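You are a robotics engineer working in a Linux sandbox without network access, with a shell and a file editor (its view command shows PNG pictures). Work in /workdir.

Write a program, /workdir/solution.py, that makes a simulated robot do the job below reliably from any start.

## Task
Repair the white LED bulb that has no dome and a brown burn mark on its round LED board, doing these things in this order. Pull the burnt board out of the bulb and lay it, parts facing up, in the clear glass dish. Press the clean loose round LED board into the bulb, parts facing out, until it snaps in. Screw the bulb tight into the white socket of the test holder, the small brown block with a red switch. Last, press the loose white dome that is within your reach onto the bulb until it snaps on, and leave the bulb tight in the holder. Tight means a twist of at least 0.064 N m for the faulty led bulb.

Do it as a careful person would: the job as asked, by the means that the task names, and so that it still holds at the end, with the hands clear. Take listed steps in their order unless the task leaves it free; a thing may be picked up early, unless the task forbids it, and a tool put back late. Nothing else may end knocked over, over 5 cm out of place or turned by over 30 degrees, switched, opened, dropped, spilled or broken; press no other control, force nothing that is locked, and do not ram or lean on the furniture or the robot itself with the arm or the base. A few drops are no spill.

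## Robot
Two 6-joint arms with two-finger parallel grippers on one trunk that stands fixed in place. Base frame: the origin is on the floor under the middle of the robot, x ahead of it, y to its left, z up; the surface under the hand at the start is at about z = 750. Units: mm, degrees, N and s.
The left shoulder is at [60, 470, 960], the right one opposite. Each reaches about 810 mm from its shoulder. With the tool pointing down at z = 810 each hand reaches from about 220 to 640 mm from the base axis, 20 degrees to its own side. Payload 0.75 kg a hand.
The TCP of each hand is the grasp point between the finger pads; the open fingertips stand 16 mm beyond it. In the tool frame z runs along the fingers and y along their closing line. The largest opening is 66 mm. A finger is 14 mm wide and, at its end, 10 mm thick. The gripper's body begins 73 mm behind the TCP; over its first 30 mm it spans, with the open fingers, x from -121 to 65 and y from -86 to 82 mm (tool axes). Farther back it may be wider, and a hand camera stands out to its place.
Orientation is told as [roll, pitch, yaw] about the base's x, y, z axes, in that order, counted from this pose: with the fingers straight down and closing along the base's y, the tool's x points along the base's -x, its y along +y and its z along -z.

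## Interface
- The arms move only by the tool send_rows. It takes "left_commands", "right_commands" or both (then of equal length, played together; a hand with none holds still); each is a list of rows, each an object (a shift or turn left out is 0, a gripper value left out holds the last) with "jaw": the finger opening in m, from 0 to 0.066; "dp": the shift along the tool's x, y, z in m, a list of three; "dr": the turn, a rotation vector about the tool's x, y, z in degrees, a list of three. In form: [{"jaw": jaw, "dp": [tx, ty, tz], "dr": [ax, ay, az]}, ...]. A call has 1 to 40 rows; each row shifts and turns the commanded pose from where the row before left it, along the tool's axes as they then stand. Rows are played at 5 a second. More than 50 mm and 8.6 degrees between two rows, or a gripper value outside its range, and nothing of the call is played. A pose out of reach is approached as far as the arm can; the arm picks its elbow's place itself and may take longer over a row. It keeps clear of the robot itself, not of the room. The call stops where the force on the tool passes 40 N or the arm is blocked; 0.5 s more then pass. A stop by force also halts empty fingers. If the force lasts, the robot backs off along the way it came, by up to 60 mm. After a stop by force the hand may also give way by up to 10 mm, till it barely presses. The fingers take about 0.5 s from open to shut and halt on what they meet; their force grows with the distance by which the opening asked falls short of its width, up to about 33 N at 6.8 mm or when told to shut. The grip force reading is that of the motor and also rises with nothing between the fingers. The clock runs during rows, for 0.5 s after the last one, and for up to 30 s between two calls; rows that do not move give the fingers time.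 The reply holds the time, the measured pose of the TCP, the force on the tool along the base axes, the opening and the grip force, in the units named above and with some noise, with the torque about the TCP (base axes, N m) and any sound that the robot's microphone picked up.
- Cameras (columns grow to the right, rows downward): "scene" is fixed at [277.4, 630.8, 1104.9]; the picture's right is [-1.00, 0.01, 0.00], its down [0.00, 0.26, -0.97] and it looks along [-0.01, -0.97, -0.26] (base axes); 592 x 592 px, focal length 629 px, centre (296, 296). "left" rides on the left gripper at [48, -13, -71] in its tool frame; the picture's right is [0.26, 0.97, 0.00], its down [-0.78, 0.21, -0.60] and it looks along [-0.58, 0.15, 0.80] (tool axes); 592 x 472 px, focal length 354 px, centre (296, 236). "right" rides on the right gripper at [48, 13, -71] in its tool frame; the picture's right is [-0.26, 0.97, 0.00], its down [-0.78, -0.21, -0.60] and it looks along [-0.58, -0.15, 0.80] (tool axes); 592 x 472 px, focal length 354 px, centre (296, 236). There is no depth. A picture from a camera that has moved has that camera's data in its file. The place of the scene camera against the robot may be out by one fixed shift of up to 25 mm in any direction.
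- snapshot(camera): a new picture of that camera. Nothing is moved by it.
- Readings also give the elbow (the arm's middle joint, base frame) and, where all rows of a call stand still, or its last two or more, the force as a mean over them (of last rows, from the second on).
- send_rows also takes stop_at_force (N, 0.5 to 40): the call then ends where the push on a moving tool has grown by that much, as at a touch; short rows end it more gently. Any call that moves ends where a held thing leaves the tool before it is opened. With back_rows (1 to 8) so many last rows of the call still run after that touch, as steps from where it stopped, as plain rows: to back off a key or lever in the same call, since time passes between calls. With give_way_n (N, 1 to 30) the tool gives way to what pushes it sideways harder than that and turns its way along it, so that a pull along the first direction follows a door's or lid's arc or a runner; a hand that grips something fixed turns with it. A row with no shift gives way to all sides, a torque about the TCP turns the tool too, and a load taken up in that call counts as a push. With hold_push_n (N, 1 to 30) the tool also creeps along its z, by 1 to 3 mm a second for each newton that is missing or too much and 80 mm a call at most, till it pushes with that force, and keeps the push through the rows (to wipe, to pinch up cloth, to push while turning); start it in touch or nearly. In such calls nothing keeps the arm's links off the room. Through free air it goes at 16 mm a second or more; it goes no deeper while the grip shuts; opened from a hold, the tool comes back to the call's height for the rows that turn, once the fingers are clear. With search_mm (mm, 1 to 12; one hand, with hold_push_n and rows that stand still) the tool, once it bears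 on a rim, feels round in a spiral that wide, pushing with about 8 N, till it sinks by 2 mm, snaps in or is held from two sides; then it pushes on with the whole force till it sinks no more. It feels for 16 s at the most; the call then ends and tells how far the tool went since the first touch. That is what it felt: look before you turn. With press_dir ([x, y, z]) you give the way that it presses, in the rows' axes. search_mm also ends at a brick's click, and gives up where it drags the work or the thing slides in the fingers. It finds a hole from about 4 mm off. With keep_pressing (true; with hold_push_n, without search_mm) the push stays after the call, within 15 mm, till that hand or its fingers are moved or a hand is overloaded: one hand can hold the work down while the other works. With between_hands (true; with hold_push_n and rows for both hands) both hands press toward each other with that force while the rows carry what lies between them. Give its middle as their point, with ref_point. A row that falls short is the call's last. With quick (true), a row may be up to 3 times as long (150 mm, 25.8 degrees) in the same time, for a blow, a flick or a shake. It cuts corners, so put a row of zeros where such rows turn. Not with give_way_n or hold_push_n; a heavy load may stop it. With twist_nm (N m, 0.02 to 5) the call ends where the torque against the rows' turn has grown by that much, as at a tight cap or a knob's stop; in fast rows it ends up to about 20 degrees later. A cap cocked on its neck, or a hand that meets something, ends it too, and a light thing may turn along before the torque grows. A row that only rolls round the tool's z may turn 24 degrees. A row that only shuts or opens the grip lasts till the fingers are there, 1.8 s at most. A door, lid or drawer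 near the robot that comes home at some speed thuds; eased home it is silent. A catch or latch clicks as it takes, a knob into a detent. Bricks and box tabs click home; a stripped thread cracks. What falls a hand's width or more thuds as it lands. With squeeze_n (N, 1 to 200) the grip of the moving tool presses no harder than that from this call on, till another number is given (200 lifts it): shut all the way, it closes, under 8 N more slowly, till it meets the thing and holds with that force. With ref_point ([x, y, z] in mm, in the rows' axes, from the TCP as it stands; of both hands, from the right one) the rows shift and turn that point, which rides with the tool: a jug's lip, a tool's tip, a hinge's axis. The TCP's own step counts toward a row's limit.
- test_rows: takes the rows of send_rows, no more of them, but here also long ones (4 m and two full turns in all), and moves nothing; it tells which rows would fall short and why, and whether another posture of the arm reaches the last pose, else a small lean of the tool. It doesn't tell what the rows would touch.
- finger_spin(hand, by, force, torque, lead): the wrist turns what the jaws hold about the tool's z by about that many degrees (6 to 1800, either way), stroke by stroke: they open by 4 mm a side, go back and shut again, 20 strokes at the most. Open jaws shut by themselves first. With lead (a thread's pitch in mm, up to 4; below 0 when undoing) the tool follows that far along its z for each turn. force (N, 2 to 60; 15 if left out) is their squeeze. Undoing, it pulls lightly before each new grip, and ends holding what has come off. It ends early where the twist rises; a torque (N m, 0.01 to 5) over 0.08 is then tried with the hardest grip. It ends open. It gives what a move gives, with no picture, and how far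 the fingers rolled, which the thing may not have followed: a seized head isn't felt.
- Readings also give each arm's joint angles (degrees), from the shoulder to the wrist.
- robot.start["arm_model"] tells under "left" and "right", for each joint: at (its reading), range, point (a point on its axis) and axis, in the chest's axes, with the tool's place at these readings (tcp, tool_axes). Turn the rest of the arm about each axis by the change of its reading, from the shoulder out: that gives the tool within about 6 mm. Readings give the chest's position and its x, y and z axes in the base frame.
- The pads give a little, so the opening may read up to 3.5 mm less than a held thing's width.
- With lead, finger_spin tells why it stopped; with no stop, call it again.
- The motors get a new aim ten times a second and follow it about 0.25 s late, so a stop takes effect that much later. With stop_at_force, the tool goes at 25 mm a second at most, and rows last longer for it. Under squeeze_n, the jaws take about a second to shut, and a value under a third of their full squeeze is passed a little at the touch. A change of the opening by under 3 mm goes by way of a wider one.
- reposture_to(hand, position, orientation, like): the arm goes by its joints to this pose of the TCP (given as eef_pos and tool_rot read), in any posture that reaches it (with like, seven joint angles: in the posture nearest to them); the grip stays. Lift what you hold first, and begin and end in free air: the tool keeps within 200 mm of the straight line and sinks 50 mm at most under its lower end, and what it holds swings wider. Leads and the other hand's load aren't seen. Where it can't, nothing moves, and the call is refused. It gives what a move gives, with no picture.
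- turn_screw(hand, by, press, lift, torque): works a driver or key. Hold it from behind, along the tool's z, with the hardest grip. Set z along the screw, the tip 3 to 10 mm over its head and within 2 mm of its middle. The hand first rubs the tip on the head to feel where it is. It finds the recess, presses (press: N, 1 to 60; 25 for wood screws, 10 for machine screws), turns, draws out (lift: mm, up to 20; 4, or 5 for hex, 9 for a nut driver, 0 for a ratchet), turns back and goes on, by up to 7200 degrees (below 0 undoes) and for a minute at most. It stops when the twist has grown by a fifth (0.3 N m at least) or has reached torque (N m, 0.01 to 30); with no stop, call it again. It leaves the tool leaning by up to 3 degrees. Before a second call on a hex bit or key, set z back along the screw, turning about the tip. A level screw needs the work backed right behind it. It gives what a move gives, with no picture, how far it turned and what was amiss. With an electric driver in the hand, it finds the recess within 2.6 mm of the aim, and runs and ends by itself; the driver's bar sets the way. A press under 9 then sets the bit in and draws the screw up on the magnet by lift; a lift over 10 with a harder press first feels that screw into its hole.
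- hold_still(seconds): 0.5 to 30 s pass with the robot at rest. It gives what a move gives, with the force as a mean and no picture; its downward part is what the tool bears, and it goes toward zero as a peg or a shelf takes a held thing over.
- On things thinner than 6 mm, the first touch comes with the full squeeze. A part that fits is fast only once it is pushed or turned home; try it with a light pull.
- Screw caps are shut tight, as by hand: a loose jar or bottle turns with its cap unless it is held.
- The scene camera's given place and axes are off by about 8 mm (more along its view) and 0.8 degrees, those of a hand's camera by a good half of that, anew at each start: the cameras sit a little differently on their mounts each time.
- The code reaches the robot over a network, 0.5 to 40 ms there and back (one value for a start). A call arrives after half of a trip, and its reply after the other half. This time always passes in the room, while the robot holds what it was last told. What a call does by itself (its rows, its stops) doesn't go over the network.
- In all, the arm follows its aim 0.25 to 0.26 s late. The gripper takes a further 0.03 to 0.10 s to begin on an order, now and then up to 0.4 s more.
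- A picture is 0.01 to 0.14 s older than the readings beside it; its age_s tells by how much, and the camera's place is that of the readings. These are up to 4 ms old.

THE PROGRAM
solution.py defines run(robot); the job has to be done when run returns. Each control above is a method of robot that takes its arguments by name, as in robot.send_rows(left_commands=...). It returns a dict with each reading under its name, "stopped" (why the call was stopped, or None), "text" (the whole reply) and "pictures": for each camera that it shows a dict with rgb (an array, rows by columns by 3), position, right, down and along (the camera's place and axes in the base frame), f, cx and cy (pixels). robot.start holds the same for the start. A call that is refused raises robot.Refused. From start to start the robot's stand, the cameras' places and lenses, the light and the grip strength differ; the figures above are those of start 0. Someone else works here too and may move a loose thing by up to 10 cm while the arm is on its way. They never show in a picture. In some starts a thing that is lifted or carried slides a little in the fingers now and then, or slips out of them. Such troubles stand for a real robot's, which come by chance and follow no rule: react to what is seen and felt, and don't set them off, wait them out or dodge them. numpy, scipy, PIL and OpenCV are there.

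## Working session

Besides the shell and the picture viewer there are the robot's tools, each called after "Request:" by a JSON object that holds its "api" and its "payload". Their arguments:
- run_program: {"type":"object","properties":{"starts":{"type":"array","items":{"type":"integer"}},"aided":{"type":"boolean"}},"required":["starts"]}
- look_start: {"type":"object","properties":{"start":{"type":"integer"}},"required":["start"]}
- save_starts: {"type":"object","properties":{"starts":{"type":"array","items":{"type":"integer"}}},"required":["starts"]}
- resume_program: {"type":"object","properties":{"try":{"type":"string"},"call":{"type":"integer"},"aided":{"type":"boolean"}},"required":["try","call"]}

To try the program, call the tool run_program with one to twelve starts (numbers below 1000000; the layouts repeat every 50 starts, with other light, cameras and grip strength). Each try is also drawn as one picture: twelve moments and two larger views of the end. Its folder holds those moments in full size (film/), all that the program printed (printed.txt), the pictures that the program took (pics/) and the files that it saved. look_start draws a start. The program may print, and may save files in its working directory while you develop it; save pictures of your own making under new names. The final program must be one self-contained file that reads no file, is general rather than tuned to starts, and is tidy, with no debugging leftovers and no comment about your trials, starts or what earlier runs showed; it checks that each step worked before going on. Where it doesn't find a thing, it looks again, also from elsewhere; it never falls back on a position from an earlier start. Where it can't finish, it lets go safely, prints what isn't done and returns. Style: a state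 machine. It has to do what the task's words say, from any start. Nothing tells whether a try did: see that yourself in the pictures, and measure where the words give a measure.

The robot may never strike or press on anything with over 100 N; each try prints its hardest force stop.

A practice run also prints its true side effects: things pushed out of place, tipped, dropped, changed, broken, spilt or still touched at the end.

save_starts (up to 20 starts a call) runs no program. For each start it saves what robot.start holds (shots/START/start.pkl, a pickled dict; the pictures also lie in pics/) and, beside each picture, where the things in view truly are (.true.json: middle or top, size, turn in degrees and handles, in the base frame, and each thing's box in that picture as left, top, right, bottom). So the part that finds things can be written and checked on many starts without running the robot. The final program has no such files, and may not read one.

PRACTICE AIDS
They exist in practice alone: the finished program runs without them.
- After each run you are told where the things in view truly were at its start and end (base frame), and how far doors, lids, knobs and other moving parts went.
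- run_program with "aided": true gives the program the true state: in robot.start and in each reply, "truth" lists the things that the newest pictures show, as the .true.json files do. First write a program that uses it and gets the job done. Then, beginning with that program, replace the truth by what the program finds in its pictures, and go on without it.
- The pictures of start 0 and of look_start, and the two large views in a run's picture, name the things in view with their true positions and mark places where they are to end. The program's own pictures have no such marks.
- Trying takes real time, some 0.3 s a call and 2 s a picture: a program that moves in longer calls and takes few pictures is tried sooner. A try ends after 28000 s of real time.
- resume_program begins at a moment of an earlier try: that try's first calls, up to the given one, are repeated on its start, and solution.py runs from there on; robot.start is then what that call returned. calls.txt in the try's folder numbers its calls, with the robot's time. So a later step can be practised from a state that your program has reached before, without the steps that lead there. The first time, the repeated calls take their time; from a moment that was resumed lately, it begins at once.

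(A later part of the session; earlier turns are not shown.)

```bash
cd /workdir && sed -n 330,720p solution.py
```

```text
    def call(self, control, **arguments):
        stopped = self.rig.call(control, **arguments)["stopped"]
        if stopped:
            self.command = self.read_pose()
            raise Stopped(f"the {self.hand} hand was {stopped}")

    def follow(self, path):
        """Play a path of true joint angles."""
        poses, last = [], self.joints
        for q in path:
            before, pose = (poses or [self.command])[-1], self.chain.forward(self.aim(q, last))
            distance, angle = before.gap(pose)
            count = int(np.ceil(max(distance / ROW_MM, angle / ROW_DEG, 0.1)))
            poses += [before.toward(pose, (k + 1) / count) for k in range(count)]
            last = q
        self.send(poses)

    def straight_path(self, goals, step):
        """Joint angles along straight lines through true poses, at most `step` mm apart."""
        path = [self.joints]
        for start, goal in zip([self.pose] + goals, goals):
            distance, angle = start.gap(goal)
            count = int(np.ceil(max(distance / step, angle / 6.0, 0.1)))
            for k in range(count):
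                path.append(self.chain.inverse(start.toward(goal, (k + 1) / count), path[-1]))
        return path[1:]

    def move(self, goal, step=10.0, free=True):
        """Go straight to a true pose by `step` mm a row."""
        path = self.straight_path([goal], step)
        if not within_limits(path[-1] - self.offsets):
            raise Trouble(f"the {self.hand} hand cannot reach its goal")
        before = ([self.joints] + path)[-2]
        self.follow(path)
        if free:
            self.learn(before, path[-1])

    def swing(self, q):
        """Go by the joints to true joint angles, through free air."""
        start = self.joints
        count = int(np.ceil(max(np.abs(q - start).max() / rad(90), 0.1)))
        for k in range(count):
            before, wanted = self.joints, start + (q - start) * (k + 1) / count
            aim = self.aim(wanted, before)
            pose = self.chain.forward(aim)
            angles = Rotation.from_matrix(pose.R @ TOOL_DOWN).as_euler("xyz", degrees=True)
            like = np.insert(deg(aim - self.chain.zero) * self.chain.signs, 2, 0.0)
            self.call("reposture_to", hand=self.hand, position=pose.p.tolist(),
                      orientation=angles.tolist(), like=like.tolist())
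            self.command = pose
        self.learn(before, q)

    def nudge(self, shift, axes):
        """A small shift. The shoulder sticks the hardest, so it is left out where the other joints will do."""
        slope = self.chain.jacobian(self.joints, self.pose.p)
        by_shoulder = np.outer(slope[:3, 1], np.linalg.pinv(slope)[1, :3])
        if np.trace(by_shoulder) < 0.5:
            self.send([self.command.shifted(damped_step(np.eye(3) - by_shoulder, shift, 4.0))])
        else:
            self.move(Pose(self.pose.p + shift, axes))

    def relax(self):
        """Aim at the present posture, so that the joints do not creep."""
        self.follow([self.joints])

    def descend(self, goal, across=1.2, height=1.5):
        """Bring the fingertips to their goal by small shifts, from close by or from above it."""
        for _ in range(30):
            miss = goal.place(FINGERTIP) - self.pose.place(FINGERTIP)
            if norm(miss[:2]) < across and abs(miss[2]) < height:
                return
            self.nudge(np.clip(0.7 * miss, -4, 4), goal.R)
        if norm(miss) > 3 + 2 * height:
            raise Trouble(f"the {self.hand} hand does not get to its goal")

    def settle(self, goal, across=1.2, height=1.5):
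        """End a move through free air exactly."""
        self.relax()
        self.descend(goal, across, height)

    def is_borne(self):
        """Whether the hand's load rests on something, so that it does not follow a light push."""
        before = self.pose.p[2]
        with suppress(Stopped):
            for _ in range(2):
                if norm(self.reading("ft_force")) < FIRM_PUSH:
                    self.send([self.command.shifted(-3.5 * UP)])
        return before - self.pose.p[2] < 3

    def roll(self, degrees, step, **options):
        """Turn clockwise about the fingers' axis."""
        count = int(np.ceil(abs(degrees) / step))
        self.send([self.command @ Pose(np.zeros(3), turn(UP * rad(degrees) * (k + 1) / count))
                   for k in range(count)], **options)

    def rest(self):
        self.send([self.command])

    def grip(self, width, squeeze=200):
        self.jaw = width
        self.send([self.command] * 2, squeeze_n=squeeze)


# ---------------------------------------------------------------------------
# Self-calibration: joint offsets and camera mounts from overlapping pictures
# ---------------------------------------------------------------------------
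BENCH_GUESS = 750.0
PARAMETER_SPREAD = np.r_[rad([1.0, 1.0, 1.0, 4.0, 4.0, 4.0]), [3.5] * 3, rad([0.4] * 3)]
READING_SPREAD = np.r_[[0.3] * 3, rad([0.05] * 3)]
FINGER_HULL = np.array([[x * w, y, z] for x in (-1, 1) for w, z, ys in
                        ((5, 16, (0, 3)), (31, -48, (4, 26)), (31, -58, (4, 26))) for y in ys], float)


def finger_mask(view, grow):
    """Pixels that the hand's fingers and their load may cover, widened by `grow` pixels."""
    mask = np.zeros(view.rgb.shape[:2], np.uint8)
    inside = View(view.rgb, view.f, view.centre, view.arm.mount)
    hulls = [(FINGER_HULL + EY * view.width / 2) * [1, side, 1] for side in (-1, 1)]
    for hull in hulls + ([] if view.cover is None else [view.cover]):
        cv2.fillConvexPoly(mask, cv2.convexHull(inside.project(hull).round().astype(np.int32)), 1)
    return cv2.dilate(mask, cv2.getStructuringElement(cv2.MORPH_ELLIPSE, (2 * grow + 1,) * 2)) > 0


def find_features(view):
    grey = cv2.cvtColor(view.rgb, cv2.COLOR_RGB2GRAY).astype(np.float32)
    stretched = (255 * np.clip(np.log((grey + 8) / 20) / np.log(263 / 20), 0, 1)).astype(np.uint8)
    sift = cv2.SIFT_create(1500, contrastThreshold=0.012, enable_precise_upscale=True)
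    keys, descriptors = sift.detectAndCompute(stretched, (~finger_mask(view, 16)).astype(np.uint8))
    if descriptors is None:
        return np.zeros((0, 3)), np.zeros((0, 128), np.float32)
    spots = np.array([(*key.pt, key.size) for key in keys])
    return spots, np.sqrt(descriptors / descriptors.sum(1, keepdims=True))


def match_pair(view_a, features_a, view_b, features_b):
    """Index pairs of features that look alike and agree with one camera motion."""
    (spots_a, look_a), (spots_b, look_b) = features_a, features_b
    if min(len(spots_a), len(spots_b)) < 15:
        return []
    distance = np.sqrt(np.maximum(2 - 2 * look_a @ look_b.T, 0))
    rows, best = np.arange(len(distance)), distance.argmin(1)
    two = np.partition(distance, 1, axis=1)
    a = rows[(two[:, 0] < 0.8 * two[:, 1]) & (distance.argmin(0)[best] == rows)]
    b = best[a]
    across = np.cross(view_a.rays(spots_a[a, :2]), view_b.rays(spots_b[b, :2]))
    apart = np.abs(unit(across) @ (view_a.camera.p - view_b.camera.p))
    keep = (apart < 70) & (norm(spots_a[a, :2] - spots_b[b, :2], axis=1) > 2)
    a, b = a[keep], b[keep]
    if len(a) < 14:
        return []
    flat_a, flat_b = ((s[:, :2] + 0.5 - v.centre) / v.f for s, v in ((spots_a[a], view_a), (spots_b[b], view_b)))
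    _, agree = cv2.findEssentialMat(flat_a, flat_b, np.eye(3), cv2.USAC_FAST, 0.999, 1.0 / view_a.f, 300)
    if agree is None or agree.sum() < 12:
        return []
    return list(zip(a[agree.ravel() > 0], b[agree.ravel() > 0]))


def find_tracks(views):
    """Sightings as rows of (view, point, column, row, size)."""
    features = [find_features(view) for view in views]
    parent = {}

    def root(node):
        while parent.setdefault(node, node) != node:
            parent[node] = node = parent[parent[node]]
        return node

    for i, view in enumerate(views):
        for j in range(i):
            for a, b in match_pair(view, features[i], views[j], features[j]):
                parent[root((i, a))] = root((j, b))
    groups = {}
    for node in list(parent):
        groups.setdefault(root(node), []).append(node)
    tracks = [g for g in groups.values() if len({i for i, _ in g}) == len(g)]
    return np.array([(i, n, *features[i][0][k]) for n, g in enumerate(tracks) for i, k in g]).reshape(-1, 5)


def sum_by(index, values, count):
    total = np.zeros((count,) + values.shape[1:])
    np.add.at(total, index, values)
    return total


class Calibration:
    """Bundle adjustment of the cameras' poses, tied to the arms' models and to a level bench."""

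    def __init__(self, arms, views):
        self.arms, self.views = arms, views
        self.given_mounts = [arm.mount for arm in arms]
        self.parameters = np.zeros((len(arms), 12))
        self.bench = BENCH_GUESS
        seen = find_tracks(views)
        if len(seen) < 200:
            raise Trouble("the pictures have too little in common to calibrate the arms")
        self.view_of, self.point_of = seen[:, 0].astype(int), seen[:, 1].astype(int)
        self.pixels, self.trust = seen[:, 2:4], 1 / (0.3 ** 2 * (1 + (seen[:, 4] / 6) ** 2))
        self.points = self.triangulate()
        self.errors = None
        for step in range(36):
            self.improve(max(0.6, 30 * 0.8 ** step), max(1.0, 30 * 0.85 ** step))

    def triangulate(self):
        rays = np.zeros((len(self.pixels), 3))
        for i, view in enumerate(self.views):
            rays[self.view_of == i] = view.rays(self.pixels[self.view_of == i])
        origins = np.array([view.camera.p for view in self.views])[self.view_of]
        weights = np.eye(3) - rays[:, :, None] * rays[:, None] + 0.003 * np.outer(UP, UP)
        anchors = origins + rays * (self.bench - origins[:, 2:]) / np.minimum(rays[:, 2:], -0.2)
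        count = self.point_of.max() + 1
        return np.linalg.solve(sum_by(self.point_of, weights, count),
                               sum_by(self.point_of, weights @ anchors[..., None], count))[..., 0]

    def model_terms(self, normal, gradient):
        """Add the ties between each camera pose and its arm's model, and the models' priors."""
        first = 6 * len(self.views)
        for i, view in enumerate(self.views):
            arm = view.arm
            q = view.joints + arm.offsets
            tool = arm.chain.forward(q)
            expected = tool @ arm.mount
            miss = np.r_[view.camera.p - expected.p, turn_vector(view.camera.R @ expected.R.T)] / READING_SPREAD
            slope = np.zeros((6, len(gradient)))
            slope[:, 6 * i:6 * i + 6] = np.eye(6)
            column = first + 12 * self.arms.index(arm)
            slope[:, column:column + 6] = -arm.chain.jacobian(q, expected.p)
            slope[:, column + 6:column + 12] = -np.kron(np.eye(2), tool.R)
            slope /= READING_SPREAD[:, None]
            normal += slope.T @ slope
            gradient += slope.T @ miss
        priors = np.r_[np.tile(PARAMETER_SPREAD, len(self.arms)), 5.0] ** -2
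        normal[first:, first:] += np.diag(priors)
        gradient[first:] += priors * np.r_[self.parameters.ravel(), self.bench - BENCH_GUESS]

    def improve(self, pixel_scale, level_scale):
        """One robust Gauss-Newton step, with the points eliminated."""
        views, points = len(self.views), len(self.points)
        axes = np.array([view.camera.R for view in self.views])[self.view_of]
        f = np.array([view.f for view in self.views])[self.view_of, None]
        centres = np.array([view.centre for view in self.views])[self.view_of] - 0.5
        offset = self.points[self.point_of] - np.array([view.camera.p for view in self.views])[self.view_of]
        local = np.einsum("nji,nj->ni", axes, offset)
        depth = np.maximum(local[:, 2:], 20.0)
        miss = centres + f * local[:, :2] / depth - self.pixels
        self.errors = norm(miss, axis=1)
        weight = (self.trust * (local[:, 2] > 20) / (1 + (self.errors / pixel_scale) ** 2))[:, None, None]
        lens = np.concatenate([np.broadcast_to(np.eye(2), (len(f), 2, 2)), -(local[:, :2] / depth)[..., None]], 2)
        by_point = (f / depth)[..., None] * lens @ axes.transpose(0, 2, 1)
        by_view = np.concatenate([-by_point, by_point @ skew(offset)], 2)
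        point_t, view_t = weight * by_point.transpose(0, 2, 1), weight * by_view.transpose(0, 2, 1)

        size = 6 * views + self.parameters.size + 1
        normal, gradient = np.zeros((size, size)), np.zeros(size)
        for i, block in enumerate(sum_by(self.view_of, view_t @ by_view, views)):
            normal[6 * i:6 * i + 6, 6 * i:6 * i + 6] = block
        gradient[:6 * views] = sum_by(self.view_of, view_t @ miss[..., None], views).ravel()
        point_normal = sum_by(self.point_of, point_t @ by_point, points) + 1e-4 * np.eye(3)
        point_gradient = sum_by(self.point_of, point_t @ miss[..., None], points)[..., 0]
        link = np.zeros((size, points, 3))
        link[:6 * views].reshape(views, 6, points, 3)[self.view_of, :, self.point_of] = view_t @ by_point

        height = self.points[:, 2] - self.bench
        level = 0.1 / (1 + (height / (2 * level_scale)) ** 2) ** 2 / level_scale ** 2
        point_normal[:, 2, 2] += level
        point_gradient[:, 2] += level * height
        link[-1, :, 2] = -level
        normal[-1, -1] += level.sum()
        gradient[-1] -= level @ height
        self.model_terms(normal, gradient)

        spread = np.linalg.inv(point_normal)
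        reduced = np.einsum("anj,njk->ank", link, spread, optimize=True).reshape(size, -1)
        link = link.reshape(size, -1)
        change = -np.linalg.solve(normal - reduced @ link.T, gradient - reduced @ point_gradient.ravel())
        pull = point_gradient + (change @ link).reshape(points, 3)
        self.points -= np.clip(np.einsum("nij,nj->ni", spread, pull), -100, 100)
        for view, step in zip(self.views, change[:6 * views].reshape(views, 6)):
            view.camera = Pose(view.camera.p + step[:3], turn(step[3:]) @ view.camera.R)
        self.parameters += change[6 * views:-1].reshape(-1, 12)
        self.bench += change[-1]
        for arm, given, values in zip(self.arms, self.given_mounts, self.parameters):
            arm.offsets = values[:6].copy()
            arm.mount = Pose(given.p + values[6:9], turn(values[9:]) @ given.R)


# ---------------------------------------------------------------------------
# The parts. A board's frame lies on its upper face with the notch toward -x;
# the bulb's and the socket's lie in their rims, the dome's in its opening.
# ---------------------------------------------------------------------------
BOARD_RADIUS, BOARD_THICKNESS = 26.4, 2.0
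NOTCH_END, NOTCH_HALF_WIDTH = -19.3, 2.8
CAPACITOR, CAPACITOR_RADIUS, CAPACITOR_HEIGHT = np.array([-12.0, -2.6, 0.0]), 4.0, 11.3
INDUCTOR, BURN_SPOT = np.array([-8.9, -12.3, 0.0]), np.array([-7.0, 17.0, 0.0])
BULB_RADIUS, BULB_MOUTH, BULB_HEIGHT, BOARD_DEPTH = 29.0, 27.5, 73.0, 1.2
SOCKET_RADIUS, SOCKET_BORE, SOCKET_HEIGHT = 19.5, 14.0, 50.0
DISH_RADIUS, DISH_HEIGHT = 45.0, 24.0
DOME_RADIUS, DOME_HEIGHT = 29.7, 37.0
DOME_PROFILE = [(0, 28.2), (2.5, 29.3), (7, 29.7), (12, 29.0), (16, 27.9), (20, 26.1), (24, 23.9),
                (28, 21.3), (31, 17.8), (34, 13.0), (36.5, 7.0)]


def level_edges(points, darkward):
    """An outline is rows of: a point, the way to its dark side, the way along the edge."""
    return np.hstack([points, darkward, np.cross(UP, darkward)])


def ring(radius, z=0.0, count=90, dark_outside=True):
    return level_edges(radius * circle(count) + z * UP, circle(count) * (1 if dark_outside else -1))


def board_edges(z=0.0):
    rim = ring(BOARD_RADIUS, z)
    rim = rim[(rim[:, 0] > 0) | (np.abs(rim[:, 1]) > NOTCH_HALF_WIDTH + 1)]
    sides = [[x, side * NOTCH_HALF_WIDTH, z, 0, -side, 0]
             for side in (-1, 1) for x in np.linspace(NOTCH_END - 1, 1.5 - BOARD_RADIUS, 6)]
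    notch = np.array(sides + [[NOTCH_END, y, z, -1, 0, 0] for y in (-1.5, 0, 1.5)])
    return np.vstack([rim, level_edges(notch[:, :3], notch[:, 3:])])


def dome_edges(view, pose):
    """The dome's silhouette as one camera sees it."""
    shell = np.vstack([radius * circle(120) + z * UP for z, radius in DOME_PROFILE])
    eye = pose.inverse().place(view.camera.p)
    ahead = unit(UP * DOME_HEIGHT / 3 - eye)
    side = unit(np.cross(ahead, EX if abs(ahead[0]) < 0.8 else EY))
    outward = circle(90)[:, :2] @ [side, np.cross(ahead, side)]
    flat = (shell - eye) / ((shell - eye) @ ahead)[:, None]
    return np.hstack([shell[(flat @ outward.T).argmax(0)], outward, np.cross(ahead, outward)])


@dataclass(frozen=True, eq=False)
class Part:
    name: str
    level: float        # height of its frame when it stands on the bench
    rings: list         # (radius, z) of its round edges; the radius is negative where the inside is dark
    edges: object       # its outline, or a function of the view that gives it
    balls: np.ndarray   # (x, y, z, radius) of balls that enclose it
    face: float = None  # z of its LED board, if it shows one
    burnt: bool = None


def ball_ring(count, radius, z, size):
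    return np.c_[radius * circle(count) + z * UP, np.full(count, size)]


RIM_EDGES = np.vstack([ring(BULB_RADIUS), ring(BULB_MOUTH, dark_outside=False)])
BULB_BALLS = np.array([[0, 0, -59, 14], [0, 0, -38, 20], [0, 0, -12, 31.5]])
BOARD_BALLS = np.vstack([ball_ring(6, 18, 0, 10), [0, 0, 0, 13]])
BULB = Part("bulb", BULB_HEIGHT, [(BULB_RADIUS, 0)], np.vstack([RIM_EDGES, board_edges(-BOARD_DEPTH)]),
            BULB_BALLS, -BOARD_DEPTH)
BURNT_BOARD, CLEAN_BOARD = (Part(name, BOARD_THICKNESS, [(BOARD_RADIUS, 0)], board_edges(), BOARD_BALLS, 0.0, burnt)
                            for name, burnt in (("burnt board", True), ("clean board", False)))
TWINS = {BURNT_BOARD: CLEAN_BOARD, CLEAN_BOARD: BURNT_BOARD}
DISH = Part("glass dish", 0.0, [], None, ball_ring(12, 36, 14, 12))
DOME = Part("dome", 0.0, [(30.5, 8)], dome_edges, np.vstack([ball_ring(6, 19, 10, 12), [0, 0, 15, 23]]))
SOCKET = Part("socket", SOCKET_HEIGHT, [(-SOCKET_BORE, 0), (SOCKET_RADIUS, 0), (28, -19)],
              np.vstack([ring(SOCKET_BORE, dark_outside=False), ring(SOCKET_RADIUS, count=45)]),
              np.array([[0, 0, -20, 29]]))


# ---------------------------------------------------------------------------
# Fitting outlines to pictures
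# ---------------------------------------------------------------------------
EDGE_NOISE, BLOOM = 1.5, 0.5  # pixels; bright things look a little larger than they are


def lightness(view):
    """The picture on a scale with even noise; not a number where the hand hides it."""
    if view.light is None:
        light = cv2.GaussianBlur(np.sqrt(view.rgb.astype(np.float32).mean(2) + 4), (0, 0), 0.6)
        view.light = np.where(finger_mask(view, 4), np.nan, light)
    return view.light


def sample(image, pixels):
    return ndimage.map_coordinates(image, [pixels[..., 1], pixels[..., 0]], order=1, cval=np.nan)


def find_edges(view, edges, pose, reach):
    """Near each outline point, the step from light to dark: (pixel, normal, strength)."""
    pixels = view.project(pose.place(edges[:, :3]))
    across = view.project(pose.place(edges[:, :3] + 0.1 * edges[:, 3:6])) - pixels
    along = view.project(pose.place(edges[:, :3] + 0.1 * edges[:, 6:])) - pixels
    normals = unit(along[:, ::-1] * [1, -1])
    normals *= np.sign((normals * across).sum(1))[:, None]
    span = max(1.5, reach * view.f / norm(pose.p - view.camera.p))
    steps = np.arange(-span - 1, span + 1.01, 0.5)
    profiles = sample(lightness(view), pixels[:, None] + steps[:, None] * normals[:, None])
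    drop = profiles[:, :-2] - profiles[:, 2:]
    whole = np.isfinite(drop).all(1)
```

```bash
cd /workdir && sed -n 720,1130p solution.py
```

```text
    whole = np.isfinite(drop).all(1)
    drop = np.nan_to_num(drop)
    best = np.clip((drop * (1 - 0.4 * (steps[1:-1] / span) ** 2)).argmax(1), 1, drop.shape[1] - 2)
    before, peak, after = (drop[np.arange(len(drop)), best + k] for k in (-1, 0, 1))
    fine = np.clip((after - before) / np.maximum(2 * (2 * peak - before - after), 1e-6), -1, 1)
    found = pixels + (steps[best + 1] + 0.5 * fine)[:, None] * normals
    return found, normals, np.where(whole, np.clip(peak - 0.3, 0, 1), np.nan)


def fit_outline(views, edges, guess, spread, reaches=(3.0, 2.0, 1.0, 0.7)):
    """The pose that lays an outline on the pictures' edges, and the share of it that they bear out.

    `spread` tells how far the guess may be out: x, y, z in mm, then turns about them in degrees.
    """
    spread = np.r_[spread[:3], rad(spread[3:]), [BLOOM] * len(views)]
    change = np.zeros(len(spread))

    def moved(values):
        return Pose(guess.p + values[:3], turn(values[3:6]) @ guess.R)

    for reach in reaches:
        seen = []
        for view in views:
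            rows = edges(view, moved(change)) if callable(edges) else edges
            found, normals, strength = find_edges(view, rows, moved(change), reach)
            use = np.isfinite(strength)
            seen.append((view, rows[use, :3], found[use], normals[use], strength[use]))
        strength = np.concatenate([entry[4] for entry in seen])
        if len(strength) < 15:
            return guess, 0.0

        def misses(values):
            pose = moved(values)
            return np.concatenate([((view.project(pose.place(points)) - found) * normals).sum(1) + bloom
                                   for (view, points, found, normals, _), bloom in zip(seen, values[6:])])

        for _ in range(5):
            miss = misses(change)
            slope = np.stack([misses(change + 1e-4 * e) - miss for e in np.eye(len(change))], 1) / 1e-4
            weight = strength / (1 + (miss / (0.7 * reach)) ** 2) ** 2 / EDGE_NOISE ** 2
            normal = slope.T @ (weight[:, None] * slope) + np.diag(spread ** -2)
            change -= np.linalg.solve(normal, slope.T @ (weight * miss) + change / spread ** 2)
    return moved(change), float(np.mean((strength > 0.2) & (np.abs(misses(change)) < 1.2)))


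# ---------------------------------------------------------------------------
# Finding the parts
# ---------------------------------------------------------------------------
CELL = 2.0
SEARCH_CORNER, SEARCH_CELLS = np.array([150.0, -450.0, 0.0]), (290, 440)
DARK_SPOTS = np.array([CAPACITOR + 2 * UP, CAPACITOR + 5 * UP, INDUCTOR + 2 * UP,
                       [-4, 8.5, 1], [-2.3, -7.5, 1], [-22.5, 0, 0], BURN_SPOT])
PLAIN_SPOTS = np.vstack([radius * circle(24) for radius in (14, 18, 22)])
BENCH_LIGHTNESS = 13.0  # at the most
STANDING = np.array([3, 3, 0.5, 0.01, 0.01, 2])
LANDED, ON_RIM = np.array([3, 3, 3, 5, 5, 2]), np.array([3, 3, 0.5, 3, 3, 2])
PLAIN_FIT = 0.7


def top_view(view, z):
    """The picture's lightness laid out over the search area, on the level plane at height z."""
    lens = np.array([[view.f, 0, view.centre[0] - 0.5], [0, view.f, view.centre[1] - 0.5], [0, 0, 1]])
    plane = lens @ view.camera.R.T @ np.c_[CELL * EX, CELL * EY, SEARCH_CORNER + z * UP - view.camera.p]
    top = cv2.warpPerspective(cv2.GaussianBlur(lightness(view), (0, 0), 0.8), plane, SEARCH_CELLS,
                              flags=cv2.INTER_LINEAR | cv2.WARP_INVERSE_MAP, borderValue=np.nan)
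    rows, columns = np.ogrid[:top.shape[0], :top.shape[1]]
    top[plane[2, 0] * columns + plane[2, 1] * rows + plane[2, 2] < 20] = np.nan
    return top


def peaks(score, z, count):
    """The best places in a map of the search area, as (place, score)."""
    rows, columns = np.mgrid[:score.shape[0], :score.shape[1]]
    for _ in range(count):
        row, column = np.unravel_index(score.argmax(), score.shape)
        near = np.hypot(rows - row, columns - column) < 7
        peak = near * np.maximum(score - 0.85 * score.max(), 0) + 1e-12 * near
        middle = np.array([np.average(columns, weights=peak), np.average(rows, weights=peak), 0])
        yield SEARCH_CORNER + CELL * middle + z * UP, score.max()
        score[near] = -1


def ring_evidence(view, radius, z):
    """Over the search area: how well a level ring's edge shows at each place, and how much of it is in view."""
    slopes = np.array(np.gradient(top_view(view, z)))
    steepness = np.hypot(*slopes)
    slopes /= steepness + 0.1
    reach = int(abs(radius) / CELL) + 3
    offsets = CELL * np.mgrid[-reach:reach + 1, -reach:reach + 1]
    distance = np.maximum(np.hypot(*offsets), 1)
    band = np.exp(-0.5 * ((distance - abs(radius)) / 1.3) ** 2)

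    def gather(image, weights):
        return cv2.matchTemplate(np.pad(np.nan_to_num(image).astype(np.float32), reach),
                                 (weights * band / band.sum()).astype(np.float32), cv2.TM_CCORR)

    inward = -np.sign(radius) * sum(gather(slope, offset / distance) for slope, offset in zip(slopes, offsets))
    return inward, gather(np.isfinite(steepness), 1.0)


def candidates(part, views, z, count=4):
    """The likeliest places of a part whose frame lies at height z, as (place, score)."""
    total, weight = 0.0, 0.2
    for view in views:
        shown, seen = np.mean([ring_evidence(view, radius, z + height) for radius, height in part.rings], 0)
        total, weight = total + shown * seen ** 2, weight + seen ** 3
    return peaks(total / weight, z, count)


def dish_evidence(view, z):
    """The clear dish shows as an even disc that is, all round, a little lighter than the dark bench."""
    top = cv2.GaussianBlur(top_view(view, z + DISH_HEIGHT), (3, 3), 0.9)
    votes, seen = 0.0, 3.0
    for way in circle(32)[:, 1::-1]:
        wall, inner, outer, bench = (ndimage.shift(top, np.round(-way * (DISH_RADIUS + out) / CELL), order=0, cval=np.nan)
                                     for out in (-11, -5, 5, 11))
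        step = inner / outer - 1
        uneven = (np.abs(wall / inner - 1) > 0.15) | (np.abs(bench / outer - 1) > 0.4 * step)
        votes += np.where((step > 0.07) & (step < 0.6) & (outer < BENCH_LIGHTNESS) & ~uneven, 1, -2) * np.isfinite(step)
        seen += np.isfinite(step)
    return votes / seen


def find_dish(views, z, near=None):
    """The dish's pose; less of it needs to show where it is expected."""
    score = np.max([dish_evidence(view, z) for view in views], 0)
    if near is not None:
        column, row = (near - SEARCH_CORNER)[:2] / CELL
        rows, columns = np.ogrid[:score.shape[0], :score.shape[1]]
        score += 0.23 * (np.hypot(rows - row, columns - column) < 6)
    place, best = next(peaks(score, z, 1))
    return Pose(place) if best > 0.78 else None


def nearest_views(views, place, count=3):
    """The closest of the pictures that show most of what lies around a place."""
    def shows(view):
        ahead = (place - view.camera.p) @ view.camera.R[:, 2] > 40
        return ahead and np.isfinite(sample(lightness(view), view.project(place + 25 * circle(16)))).mean() > 0.65

    return sorted(filter(shows, views), key=lambda view: norm(view.camera.p - place))[:count]


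def board_turn(view, face):
    """By how many degrees a board's dark parts are turned from a pose, and how plainly they show."""
    light = lightness(view) ** 2
    plain = sample(light, view.project(face.place(PLAIN_SPOTS)))
    if np.isfinite(plain).mean() < 0.3:
        return 0.0, 0.0
    turns = np.arange(-180, 180, 3)
    spots = sample(light, view.project([face.spun(angle).place(DARK_SPOTS) for angle in turns]))
    dark = np.nan_to_num(1 - np.minimum(spots / np.nanpercentile(plain, 70), 1), nan=0.15).mean(1)
    best = turns[ndimage.gaussian_filter1d(dark, 1.5, mode="wrap").argmax()]
    return best, dark.max() - dark[np.abs(wrap(rad(turns - best))) > rad(25)].max()


def burn_mark(view, face):
    """How much browner a board is round the burn's spot than a clean one can be."""
    red, _, blue = view.rgb.astype(np.float32).transpose(2, 0, 1)
    warmth = (red - blue) / (red + blue + 10)
    around, plain = (sample(warmth, view.project(face.place(spots)))
                     for spots in (BURN_SPOT + 4.2 * circle(16), PLAIN_SPOTS))
    return np.nanmean(np.r_[around, 0]) - np.nanpercentile(np.r_[plain, 0], 75) - 0.018


def recognise(part, views, guess, spread=STANDING, expected=True):
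    """The exact pose of a part that lies near a guess, or None if the pictures show something else.

    Where the part is `expected`, its marks need not show as plainly.
    """
    views = nearest_views(views, guess.p)
    if not views:
        return None
    pose, support = fit_outline(views, part.edges, guess, spread)
    if part.face is not None:
        face = pose @ Pose(part.face * UP)
        angle, plainness = max((board_turn(view, face) for view in views), key=lambda found: found[1])
        if plainness < (0.04 if expected else 0.1):
            return None
        pose, support = fit_outline(views, part.edges, pose.spun(angle), spread, (2.0, 1.0, 0.7))
        burn = max(burn_mark(view, pose) for view in views)
        if part.burnt not in (None, burn > 0) and abs(burn) > 0.03 * expected:
            return None
    return pose if support > 0.6 else None


def detect(part, views, z, places, spread=STANDING):
    """The pose of an upright part whose frame lies at height z, or None. `places` tells what was seen where."""
    last, twin = places.get(part), places.get(TWINS.get(part))
    if part is DISH:
        return find_dish(views, z, last and last.p)
    for place, score in candidates(part, views, z):
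        if score > 0.2 and not (twin and norm(place - twin.p) < 12):
            pose = recognise(part, views, Pose(place), spread, last is not None and norm(place - last.p) < 12)
            if pose:
                return pose
    return None


def board_in(views, bulb):
    """The pose of a board that lies in the mouth of a bulb, or None."""
    found = recognise(BULB, views, bulb, np.array([1, 1, 1, 0.5, 0.5, 2]), expected=False)
    if not found:
        return None
    face, support = fit_outline(nearest_views(views, bulb.p), board_edges(), found @ Pose(BULB.face * UP),
                                np.array([0.5, 0.5, 0.5, 0.5, 0.5, 2]), (1.0, 0.7))
    return face if support > 0.5 else None


def best_fit(view, edges, guesses, spread, best=(None, 0.0)):
    """The best fit from several guesses, the likelier ones first."""
    for guess in guesses:
        if best[1] > PLAIN_FIT:
            break
        found = fit_outline([view], edges, guess, spread)
        if best[0] is None or found[1] > best[1] + 0.1:
            best = found
    return best


def track(part, view, expected):
    """The pose of a held part, which may have slid or swung between the fingers, and its support."""
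    tool = view.camera @ view.arm.mount.inverse()
    in_tips = Pose(-FINGERTIP) @ tool.inverse() @ expected
    swings = (0,) if part is DOME else (0, -8, 8, -16, 16)  # The dome's outline hardly shows a tilt.
    slid = (tool @ Pose(FINGERTIP + [x, 0, z], turn(EY * rad(swing))) @ in_tips
            for swing, x, z in product(swings, (0, -4, 4), (0, -4, 4, 8)))
    steady = fit_outline([view], part.edges, expected, np.array([1.5, 1.5, 1.5, 0.7, 0.7, 2]), (2.0, 1.0, 0.7))
    return best_fit(view, part.edges, slid, np.array([2, 2, 2, 4, 4, 4]), steady)


def bulb_near(view, place):
    """The pose of a nearly upright bulb within some 10 mm of a place, or None."""
    spread = np.array([3, 3, 3, 0.5, 0.5, 2])
    guesses = (Pose(place + [x, y, z]) for z, x, y in product((0, -5, -10), (0, -4, 4), (0, -4, 4)))
    return recognise(BULB, [view], best_fit(view, BULB.edges, guesses, spread)[0], spread)


# ---------------------------------------------------------------------------
# What is where, and how the hands keep clear of it
# ---------------------------------------------------------------------------
BODY_BALLS = np.array([[0, y, -90, 24] for y in (-66, -33, 0, 33, 66)]
                      + [[x, y, z, 27] for x, z in ((-98, -108), (-70, -118)) for y in (-10, 10)]
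                      + [[-13, 0, -118, 33], [0, 0, -160, 36], [0, 0, -200, 42]], float)
FINGER_BALLS = np.array([[3, 3, 10, 6], [3, 4, 0, 9], [2, 6, -14, 13], [0, 9, -30, 18],
                         [-13, 13, -54, 19], [12, 13, -54, 19]], float)
CAMERA_BALL = np.array([5, 0, -13, 16.0])
STAND_FRONT, STAND_TOP = 190.0, 840.0
CLUTTER_FROM, CLUTTER_HEIGHT, SHELVES_FROM = -45.0, 32.0, 100.0  # counted from the socket
ROOMY, TRAVEL_GAP = 22.0, 14.0
LIFTS = [(0, 0), (-5, 0), (-10, 0), (-16, 0), (-14, 10), (-24, 0), (-28, 20)]  # of shoulder and elbow, degrees


def placed(balls, pose):
    return np.c_[pose.place(balls[:, :3]), balls[:, 3]]


def gap_between(balls, others):
    return (norm(balls[:, None, :3] - others[:, :3], axis=2) - balls[:, 3:] - others[:, 3]).min()


def gap_to_block(balls, outside, top):
    """Clearance to a block that the balls' middles lie `outside` of, sideways."""
    above = balls[:, 2] - top
    apart = np.hypot(np.maximum(outside, 0), np.maximum(above, 0)) + np.minimum(np.maximum(outside, above), 0)
    return (apart - balls[:, 3]).min()


def strain(q):
    """How ill a posture suits fine work, on the scale of mm of clearance."""
    angles, spare = deg(q), deg(np.minimum(q - JOINT_LOW, JOINT_HIGH - q))
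    return 0.7 * max(0, 40 - angles[2]) + 0.7 * max(0, 20 - abs(angles[4])) + np.maximum(10 - spare, 0).sum()


class Space:
    def __init__(self, arms):
        self.arms = arms
        self.bench = BENCH_GUESS
        self.socket_x = None
        self.places = {}  # part -> where it was last seen
        self.loads = {}   # arm -> (part, its pose in the tool's frame)

    def holds(self, arm, part):
        return self.loads.get(arm, (None,))[0] is part

    def hand(self, arm, pose, width):
        """Balls round the hand's body, and round its fingers and load."""
        body = np.vstack([BODY_BALLS, CAMERA_BALL + np.r_[arm.mount.p, 0]])
        front = [(FINGER_BALLS + [0, width / 2, 0, 0]) * [1, side, 1, 1] for side in (-1, 1)]
        if arm in self.loads:
            part, in_hand = self.loads[arm]
            front.append(placed(part.balls, in_hand))
        return placed(body, pose), placed(np.vstack(front), pose)

    def clearance(self, arm, pose, width, touching=(), other_at=None):
        """The least gap round a hand; its fingers and load may meet the parts that it is `touching`."""
        body, front = self.hand(arm, pose, width)
        whole = np.vstack([body, front])
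        other = next(each for each in self.arms if each is not arm)
        other_body, other_front = self.hand(other, other_at or other.pose, other.width)
        shared = any(self.holds(other, part) for part in touching)
        gaps = [(body[:, 2] - body[:, 3]).min() - self.bench + 8,
                gap_to_block(whole, whole[:, 0] - STAND_FRONT, STAND_TOP),
                gap_between(whole, other_body), gap_between(body if shared else whole, other_front)]
        if not touching:
            gaps.append((front[:, 2] - front[:, 3]).min() - self.bench)
        if self.socket_x is not None:
            before_socket = self.socket_x - whole[:, 0]
            over_clutter = whole if SOCKET not in touching else body
            gaps += [gap_to_block(whole, before_socket + SHELVES_FROM, np.inf),
                     gap_to_block(over_clutter, before_socket[:len(over_clutter)] + CLUTTER_FROM,
                                  self.bench + CLUTTER_HEIGHT)]
        gaps += [gap_between(body if part in touching else whole, placed(part.balls, place))
                 for part, place in self.places.items()]
        return min(gaps)

    def choose(self, arm, options, width, touching=(), other_at=None):
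        """The best of several (cost, poses): all in reach, with room round them and an easy posture."""
        best, best_merit = None, -np.inf
        for cost, poses in sorted(options, key=lambda option: option[0]):
            postures = [arm.solve(pose) for pose in poses]
            if any(q is None for q in postures):
                continue
            cost += max(strain(q) for q in postures)
            if ROOMY - cost > best_merit:
                gap = min(self.clearance(arm, pose, width, touching, other_at) for pose in poses)
                merit = min(gap, ROOMY) - max(0, 10 - gap) - cost
                if gap > 0 and merit > best_merit:
                    best, best_merit = poses, merit
        if best is None:
            raise NoRoom(f"the {arm.hand} hand has no free way to its goal")
        return best

    def lack(self, arm, path):
        """How much room a path of joint angles lacks; near its ends it needs no more than they have."""
        poses = [arm.chain.forward(q) for q in [arm.joints] + path]
        gaps = np.array([self.clearance(arm, pose, arm.width) for pose in poses])
        along = np.cumsum([0] + [sum(a.gap(b)) for a, b in zip(poses, poses[1:])])
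        wanted = np.minimum(gaps[0] + 0.15 * along, gaps[-1] + 0.15 * (along[-1] - along)) - 2
        return (np.minimum(wanted, TRAVEL_GAP) - gaps).max()

    def route(self, arm, end, barred):
        """Joint angles to stop at on the way to `end`, raising the arm as far as needed."""
        start, best, best_lack = arm.joints, None, TRAVEL_GAP - 4
        for lifts in sorted(product(LIFTS, repeat=2), key=lambda pair: np.abs(pair).sum()):
            stops = [q + rad([0, *lift, 0, 0, 0]) for q, lift in zip((start, end), lifts) if any(lift)] + [end]
            if all(within_limits(q - arm.offsets) and all(norm(q - bar) > rad(2) for bar in barred) for q in stops):
                legs = zip([start] + stops, stops)
                lack = self.lack(arm, [q for a, b in legs for q in np.linspace(a, b, 3 + int(norm(b - a) * 8))[1:]])
                if lack < best_lack:
                    best, best_lack = stops, lack
                if lack <= 0:
                    break
        if best is None:
            raise NoRoom(f"the {arm.hand} hand has no free way to its goal")
        return best

    def travel(self, arm, goal):
        """Take a hand through free air to a pose by its joints; by another route if the robot refuses a stop."""
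        end, barred = arm.solve(goal), []
        while end is not None and len(barred) < len(LIFTS):
            try:
                for stop in self.route(arm, end, barred):
                    arm.swing(stop)
                return
            except Refused:
                barred.append(stop)
        raise NoRoom(f"the {arm.hand} hand cannot reach its goal")

    def carry(self, arm, goal):
        """Take a load to a pose in straight lines, no higher than needed."""
        start = arm.pose
        for rise in (0, 15, 30, 50, 80):
            level = max(start.p[2], goal.p[2]) + rise
            path = arm.straight_path([pose.shifted(UP * (level - pose.p[2])) for pose in (start, goal)] + [goal], 18)
            smooth = np.abs(np.diff([arm.joints] + path, axis=0)).max() < rad(20)
            if smooth and all(within_limits(q - arm.offsets) for q in path) and self.lack(arm, path) <= 0:
                return arm.follow(path)
        self.travel(arm, goal)


# ---------------------------------------------------------------------------
# The job
# ---------------------------------------------------------------------------
# Poses of the left hand as x, y, z, roll, pitch, yaw; the right hand's are their mirror images.
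PARKED = (280, 380, 1000, 0, 0, 0)
SURVEY = [(290, 170, 1010, 0, 22, 0), (340, 30, 960, -15, 18, 25), (400, 120, 930, 0, -5, -20),
          (330, 90, 920, 25, 10, -60), (380, 220, 950, -25, 20, 40), (330, 150, 900, -10, 5, 65),
          (390, 60, 900, -35, 0, -10), (400, 200, 990, 10, 25, -35), (300, 230, 930, 0, 0, 0),
          (400, 140, 890, -20, -25, 10)]
CLOSE_UP, BETWEEN_FINGERS, BESIDE_FINGERS = 150.0, (0.0, -0.25), (0.52, -0.47)
SEARCH_DISTANCE = 300.0
SEARCH_OFFSETS = [(0, 0), (0, 90), (0, -90), (-80, 0), (80, 0), (0, 190), (0, -190)]
PINCH_JAW, PINCH_HEIGHT = 24.0, 3.0
NECK_POINT, NECK_PAD, NECK_WIDTH = np.array([0.0, 0.0, -40.0]), np.array([3.45, 0.0, 9.0]), 37.0
DOME_GRIP_HEIGHT = 5.0
DISH_FLOOR = 3.0
BULB_SET_IN, BULB_SCREWED_IN, BULB_SUNK = 19.0, 24.0, 29.0
STROKE, SCREW_SQUEEZE, END_TWIST, TIGHT = 130.0, 12, 0.2, 0.064
ASIDE = np.vstack([np.zeros(3), circle(4)])
ELBOW_ROOM = 120.0
TRIES = 6


class State(Enum):
    CALIBRATE = "calibrate the arms"
    FIND_PARTS = "find the parts"
    FIND_SOCKET = "measure where the socket is"
    HOLD_BULB = "take hold of the bulb"
    MOVE_BULB = "move the bulb out of the other hand's way"
    PULL_BOARD = "pull the burnt board out of the bulb"
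```

```bash
cd /workdir && sed -n 1130,1480p solution.py
```

```text
    PULL_BOARD = "pull the burnt board out of the bulb"
    PICK_BURNT = "pick up the burnt board"
    LAY_BOARD = "lay the burnt board in the dish"
    PICK_CLEAN = "pick up the clean board"
    PRESS_BOARD = "press the clean board into the bulb"
    SET_BULB = "set the bulb in the socket"
    RESEAT_BULB = "set the bulb straight in the socket"
    SCREW_BULB = "screw the bulb tight"
    PICK_DOME = "pick up the dome"
    PRESS_DOME = "press the dome onto the bulb"
    RECOVER = "take stock after a trouble"
    GIVE_UP = "let go and report"
    DONE = "finish"


STEPS = (State.CALIBRATE, State.FIND_PARTS, State.FIND_SOCKET, State.PULL_BOARD, State.LAY_BOARD,
         State.PRESS_BOARD, State.SET_BULB, State.SCREW_BULB, State.PRESS_DOME)
BESIDE_BULB = (State.PICK_BURNT, State.LAY_BOARD, State.PICK_CLEAN)
AT_HOLDER = (State.SET_BULB, State.RESEAT_BULB, State.SCREW_BULB, State.PRESS_DOME)


def preset(arm, values):
    x, y, z, roll, pitch, yaw = values
    side = -arm.chain.mirror
    axes = Rotation.from_euler("xyz", [side * roll, pitch, side * yaw], degrees=True).as_matrix()
    return Pose(np.array([x, side * y, z], float), axes @ TOOL_DOWN)


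def holding(axes, pad, point):
    """The tool's pose that brings a point of its frame to a point in the room."""
    return Pose(point - axes @ pad, axes)


def backed(pose, distance):
    return pose.shifted(-distance * pose.R[:, 2])


def expect(condition, complaint):
    if not condition:
        raise Trouble(complaint)


class Job:
    """The left hand holds the bulb and fits it and the dome; the right hand changes the board."""

    def __init__(self, robot):
        self.rig = Rig(robot)
        self.left, self.right = Arm(self.rig, "left"), Arm(self.rig, "right")
        self.space = Space([self.left, self.right])
        self.places, self.loads = self.space.places, self.space.loads
        self.survey = []
        self.least_width, self.homes = {}, {}
        self.astray = set()  # parts that may lie tilted or on something else
        self.done, self.visits = set(), Counter()
        self.over_bulb = self.screwing = None

    # -- looking -------------------------------------------------------------
    def look(self, arm):
        arm.rest()
        view = arm.look()
        if arm in self.loads:
            part, in_hand = self.loads[arm]
            balls = placed(part.balls, in_hand)
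            ways = unit(np.array([way for way in product((-1, 0, 1), repeat=3) if any(way)]))
            view.cover = np.vstack([balls[:, :3] + balls[:, 3:] * way for way in ways])
        return view

    def look_at(self, arm, point, distance, slope=BETWEEN_FINGERS):
        options = []
        for side, lean in product(range(0, 360, 20), (-20, 0, 20)):
            pose = arm.viewpoint(point, tool_axes(side, lean), distance, slope)
            options.append((abs(lean) / 10 + arm.pose.gap(pose)[1] / 25, [pose]))
        self.space.travel(arm, self.space.choose(arm, options, arm.width)[0])
        return self.look(arm)

    def find(self, part, views):
        """The pose of a part, or None. One that has gone astray may also lie on the bulb."""
        level = self.space.bench + part.level
        if part not in self.astray:
            return detect(part, views, level, self.places)
        if part is BULB:
            return detect(part, views, self.set_in()[2] - 3, self.places, LANDED) or detect(part, views, level, self.places)
        bulb = self.where(BULB)
        found = part in TWINS and board_in(views, bulb)
        found = found or detect(part, views, bulb.p[2] + part.level, {}, ON_RIM)
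        if found and norm(found.p - bulb.p) < BULB_RADIUS + 5:
            return found
        return detect(part, views, level, self.places, LANDED)

    def search(self, arm, part, around):
        """Look for a part from high up, round a place and farther out."""
        views, slope = [], BESIDE_FINGERS if arm in self.loads else BETWEEN_FINGERS
        for x, y in SEARCH_OFFSETS:
            with suppress(NoRoom):
                views.append(self.look_at(arm, around + [x, y, 0], SEARCH_DISTANCE, slope))
                found = self.find(part, views[-1:]) or self.find(part, views)
                if found:
                    return found
        raise Trouble(f"the {part.name} is not to be seen")

    def inspect(self, arm, part, plan):
        """Look at a part from close by till it is where it is expected. `plan` gives (viewpoint, grasp)."""
        if part in self.astray:
            self.places[part] = self.search(arm, part, self.places[part].p)
        from_afar = None
        for _ in range(5):
            expected = self.places[part]
            viewpoint, grasp = plan(expected)
            self.space.travel(arm, viewpoint)
            close = self.find(part, [self.look(arm)]) or from_afar
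            found = self.places[part] = close or self.search(arm, part, expected.p)
            if norm(found.p - expected.p) < 10 and (part.face is None or found.gap(expected)[1] < 12):
                if close:
                    return grasp.shifted(found.p - expected.p) if part is DOME else found @ expected.inverse() @ grasp
                from_afar = found
        raise Trouble(f"the {part.name} does not stay in one place")

    def check_load(self, arm):
        """Measure how the held part lies between the fingers."""
        part, in_hand = self.loads[arm]
        arm.rest()
        found, support = track(part, arm.look(), arm.pose @ in_hand)
        expect(support > 0.45, f"the {part.name} does not show in the hand")
        self.loads[arm] = (part, arm.pose.inverse() @ found)
        return self.loads[arm][1]

    # -- handling ------------------------------------------------------------
    def where(self, part):
        held = (arm.pose @ in_hand for arm, (load, in_hand) in self.loads.items() if load is part)
        return next(held, None) or self.places[part]

    def park(self, arm):
        self.space.travel(arm, preset(arm, PARKED))

    def take(self, arm, part, place, widths, squeeze=200):
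        arm.grip(0, squeeze)
        expect(widths[0] < arm.width < widths[1], f"the fingers did not close on the {part.name}")
        self.least_width[arm] = widths[0]
        self.homes.setdefault(part, place)
        self.loads[arm] = (part, arm.pose.inverse() @ place)
        self.places.pop(part, None)

    def let_go(self, arm, width):
        part, in_hand = self.loads.pop(arm)
        self.places[part] = arm.pose @ in_hand
        arm.grip(width)

    def insert(self, arm, goal, centred, clear, push, below, sound=None):
        """Lower a load to its seat while it is centred, till a sound is heard or the hand presses on it.

        It is free of the seat from `clear` mm up. There the aim may run `push` mm ahead of it,
        and it may go `below` mm too deep.
        """
        since, point = len(self.rig.sounds), self.loads[arm][1].p
        offset, pressed, bias = arm.pose.place(point) - goal.place(point), 0.0, arm.bias
        for _ in range(60):
            stalled = pressed > (push if offset[2] < 3 else max(push, 10))
            if stalled or offset[2] < -below or (sound and self.rig.heard(sound, since)):
                break
            astray = norm(offset[:2]) / centred
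            ready = astray < 1 + 0.3 * abs(offset[2] - clear) + pressed / 20
            down = (1.5 if pressed < 6 and abs(offset[2] - clear) < 6 else 3.0) * ready
            arm.nudge(np.r_[-0.7 * offset[:2] * (astray > 0.4), -down], goal.R)
            before, offset = offset, arm.pose.place(point) - goal.place(point)
            pressed = max(0.0, pressed + down + offset[2] - before[2])
        arm.bias = bias

    def set_down(self, arm, goal, centred, clear, push, below):
        self.insert(arm, goal, centred, clear, push, below)
        arm.relax()

    def snap_in(self, arm, seat, height, opening):
        """Press the load into its seat and let go. Where it catches on the rim, try again a little aside."""
        part = self.loads[arm][0]
        for aside in ASIDE:
            since = len(self.rig.sounds)
            self.insert(arm, self.hover(arm, seat.shifted(0.8 * aside), height), 0.7, 4, 24, 4, "snap")
            if self.rig.heard("snap", since):
                self.let_go(arm, opening)
                arm.relax()
                arm.move(arm.pose.shifted(UP * 35), 7)
                self.places[part] = seat
                self.astray.add(part)
                expect(not self.rig.heard("pop", since), f"the {part.name} came loose again")
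                return
        raise Trouble(f"the {part.name} does not snap in")

    def plan_pinch(self, part, place):
        """Viewpoint and grasp for the capacitor of a board, with the fingers clear of the inductor."""
        face = place @ Pose(part.face * UP)
        across = deg(bearing(INDUCTOR - CAPACITOR))
        options = []
        for flip, skewed, lean in product((0, 180), (0, -12, 12, -22, 22), (-20, -10, 0, 10, 18, 26, 34, 42)):
            axes = face.R @ tool_axes(across + flip + skewed, lean)
            grasp = holding(axes, FINGERTIP, face.place(CAPACITOR + UP * (PINCH_HEIGHT + abs(lean) / 25)))
            viewpoint = self.right.viewpoint(face.p, axes, CLOSE_UP, BETWEEN_FINGERS)
            options.append((abs(skewed) / 8 + abs(lean - 26) / 3, [viewpoint, grasp, grasp.shifted(UP * 35)]))
        beneath = [other for other in (BULB, DISH) if norm((self.where(other).p - place.p)[:2]) < 25]
        return self.space.choose(self.right, options, PINCH_JAW, (part, *beneath))[:2]

    def pinch(self, grasp, part, face):
        self.right.jaw = PINCH_JAW
        self.right.move(grasp.shifted(UP * 16), 12)
        self.right.settle(grasp.shifted(UP * 16), 1.5, 3)
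        self.right.descend(grasp)
        self.take(self.right, part, face, (4.5, 9.5))

    def pick_board(self, part):
        self.right.jaw = JAW_OPEN
        grasp = self.inspect(self.right, part, lambda place: self.plan_pinch(part, place))
        self.pinch(grasp, part, self.places[part])
        self.right.move(grasp.shifted(UP * 35), 7)
        self.check_load(self.right)

    def plan_setting(self, arm, place, heights, touching, turns=range(-180, 180, 10)):
        """The hand's pose that puts its load at a place, turned as suits the arm best."""
        part, in_hand = self.loads[arm]
        place = place.spun((arm.pose @ in_hand).yaw - place.yaw)
        options = [(abs(angle) / 20, [(place.spun(angle) @ in_hand.inverse()).shifted(UP * height) for height in heights])
                   for angle in turns]
        return self.space.choose(arm, options, arm.width, touching)[0].shifted(-UP * heights[0]) @ in_hand

    def hover(self, arm, place, height):
        """Hold the load steady over a place, as it now lies in the hand. Returns the pose that sets it there."""
        for _ in range(3):
            before = self.loads[arm][1]
            goal = place @ before.inverse()
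            arm.move(goal.shifted(UP * height))
            arm.settle(goal.shifted(UP * height), 1.5, 2.5)
            if norm(self.check_load(arm).p - before.p) < 0.7:
                break
        return place @ self.loads[arm][1].inverse()

    def stand_on_bench(self, arm, away=0):
        """Set the load down with room round it, near where it came from but at least `away` mm from here."""
        part = self.loads[arm][0]
        home, here = np.r_[self.homes[part].p[:2], self.space.bench + part.level], self.where(part).p
        others = [self.where(other).p for other in {BULB, *self.places} - {part}]

        def cost(spot):
            return norm(spot - home) + 2 * max(0, ELBOW_ROOM - min(norm((spot - p)[:2]) for p in others))

        spots = [home + [x, y, 0] for x, y in product(range(-90, 91, 30), repeat=2)]
        for spot in sorted((spot for spot in spots if norm(spot - here) >= away), key=cost):
            with suppress(NoRoom):
                goal = self.plan_setting(arm, Pose(spot), (0, 30), (part,)) @ self.loads[arm][1].inverse()
                self.space.carry(arm, goal.shifted(UP * 30))
                arm.move(goal.shifted(UP * 12), 6)
                arm.relax()
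                return self.set_down(arm, goal, 3, 0, 2.5 if part is BULB else 6, 5)
        raise Trouble(f"there is no place to put the {part.name}")

    def put_away(self, arm):
        part = self.loads[arm][0]
        if self.where(part).p[2] > self.space.bench + part.level + 8:
            self.stand_on_bench(arm)
        self.let_go(arm, min(arm.width + 25, JAW_OPEN))
        self.astray.discard(part)
        self.withdraw(arm)

    def withdraw(self, arm):
        if arm.jaw == 0:
            arm.grip(min(arm.width + 16, JAW_OPEN))
        if arm.pose.p[2] < self.space.bench + 150:
            arm.move(backed(arm.pose, 45), 8)
        self.park(arm)

    # -- states --------------------------------------------------------------
    def calibrate(self):
        self.survey = []
        self.left.swing(self.left.solve(preset(self.left, PARKED)))
        for arm in (self.right, self.left):
            for values in SURVEY:
                arm.swing(arm.solve(preset(arm, values)))
                self.survey.append(self.look(arm))
            arm.swing(arm.solve(preset(arm, PARKED)))
        self.space.bench = Calibration([self.left, self.right], self.survey).bench
        self.done.add(State.CALIBRATE)
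        return State.FIND_PARTS

    def find_parts(self):
        seekers = {SOCKET: self.left, BULB: self.right, DOME: self.left, CLEAN_BOARD: self.right, DISH: self.right}
        for part in seekers:
            found = self.find(part, self.survey)
            if found:
                self.places[part] = found
        for part, arm in seekers.items():
            if part not in self.places:
                around = preset(arm, (350, 90, self.space.bench + part.level, 0, 0, 0)).p
                self.places[part] = self.search(arm, part, around)
                self.park(arm)
            self.space.socket_x = self.places[SOCKET].p[0]
        self.done.add(State.FIND_PARTS)
        return State.FIND_SOCKET

    def find_socket(self):
        """Measure the socket, or the bulb in it, from where the hand will turn the bulb."""
        left, part = self.left, BULB if State.SET_BULB in self.done else SOCKET
        if left in self.loads:
            self.put_away(left)
        self.screwing = self.plan_screwing()
        view = self.look_into_socket()
        found = bulb_near(view, self.set_in()) if part is BULB else recognise(SOCKET, [view], self.places[SOCKET])
        if not found:
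            self.places[part] = self.search(left, part, self.places[part].p)
            self.places[SOCKET] = Pose(np.r_[self.places[part].p[:2], self.space.bench + SOCKET_HEIGHT])
            return State.FIND_SOCKET
        self.places[part] = Pose(found.p)
        self.done.add(State.FIND_SOCKET)
        if part is SOCKET:
            self.park(left)
        return self.next_state()

    def hold_bulb(self):
        left, right = self.left, self.right
        left.jaw = right.jaw = JAW_OPEN
        pinch = self.inspect(right, BULB, lambda place: self.plan_pinch(BULB, place))
        bulb, self.over_bulb = self.places[BULB], right.pose
        options = []
        for side, lean in product(range(30, 220, 6), (66, 58, 50)):
            grasp = holding(tool_axes(side, lean), NECK_PAD, bulb.place(NECK_POINT))
            options.append((abs(side - 120) / 20 + abs(lean - 66) / 2,
                            [grasp, backed(grasp, 25), backed(grasp, 50).shifted(UP * 10)]))
        grasp, _, standoff = self.space.choose(left, options, JAW_OPEN, (BULB,), pinch)
        self.space.travel(left, standoff)
        for goal in (backed(grasp, 40), grasp):
            left.move(goal, 8)
            left.settle(goal)
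            found = recognise(BULB, [self.look(right)], bulb)
            expect(found and norm(found.p - bulb.p) < 2, "the bulb has moved")
        self.take(left, BULB, bulb, (NECK_WIDTH - 4, NECK_WIDTH + 4))
        left.relax()
        self.measure_bulb(BULB.edges, 2.0)
        return self.next_state()

    def move_bulb(self):
        self.park(self.right)
        self.stand_on_bench(self.left, 25)
        self.homes[BULB] = self.where(BULB)
        self.over_bulb = self.plan_pinch(BULB, self.where(BULB))[0]
        return self.next_state()

    def measure_bulb(self, edges, slide=0.4):
        """See from above how the held bulb has swung about its neck or slid along it."""
        self.right.jaw = JAW_OPEN
        if self.right.pose.gap(self.over_bulb)[0] > 15:
            self.space.travel(self.right, self.over_bulb)
        view, neck = self.look(self.right), self.where(BULB) @ Pose(NECK_POINT)
        from_neck = edges - np.r_[NECK_POINT, [0] * 6]
        steady = fit_outline([view], from_neck, neck, np.r_[[slide] * 3, 3, 3, 3])
        slid = (Pose(neck.p + UP * height, turn(rad(swing)) @ neck.R) for height, swing in product((0, 3, -3, 6), 4 * ASIDE))
```

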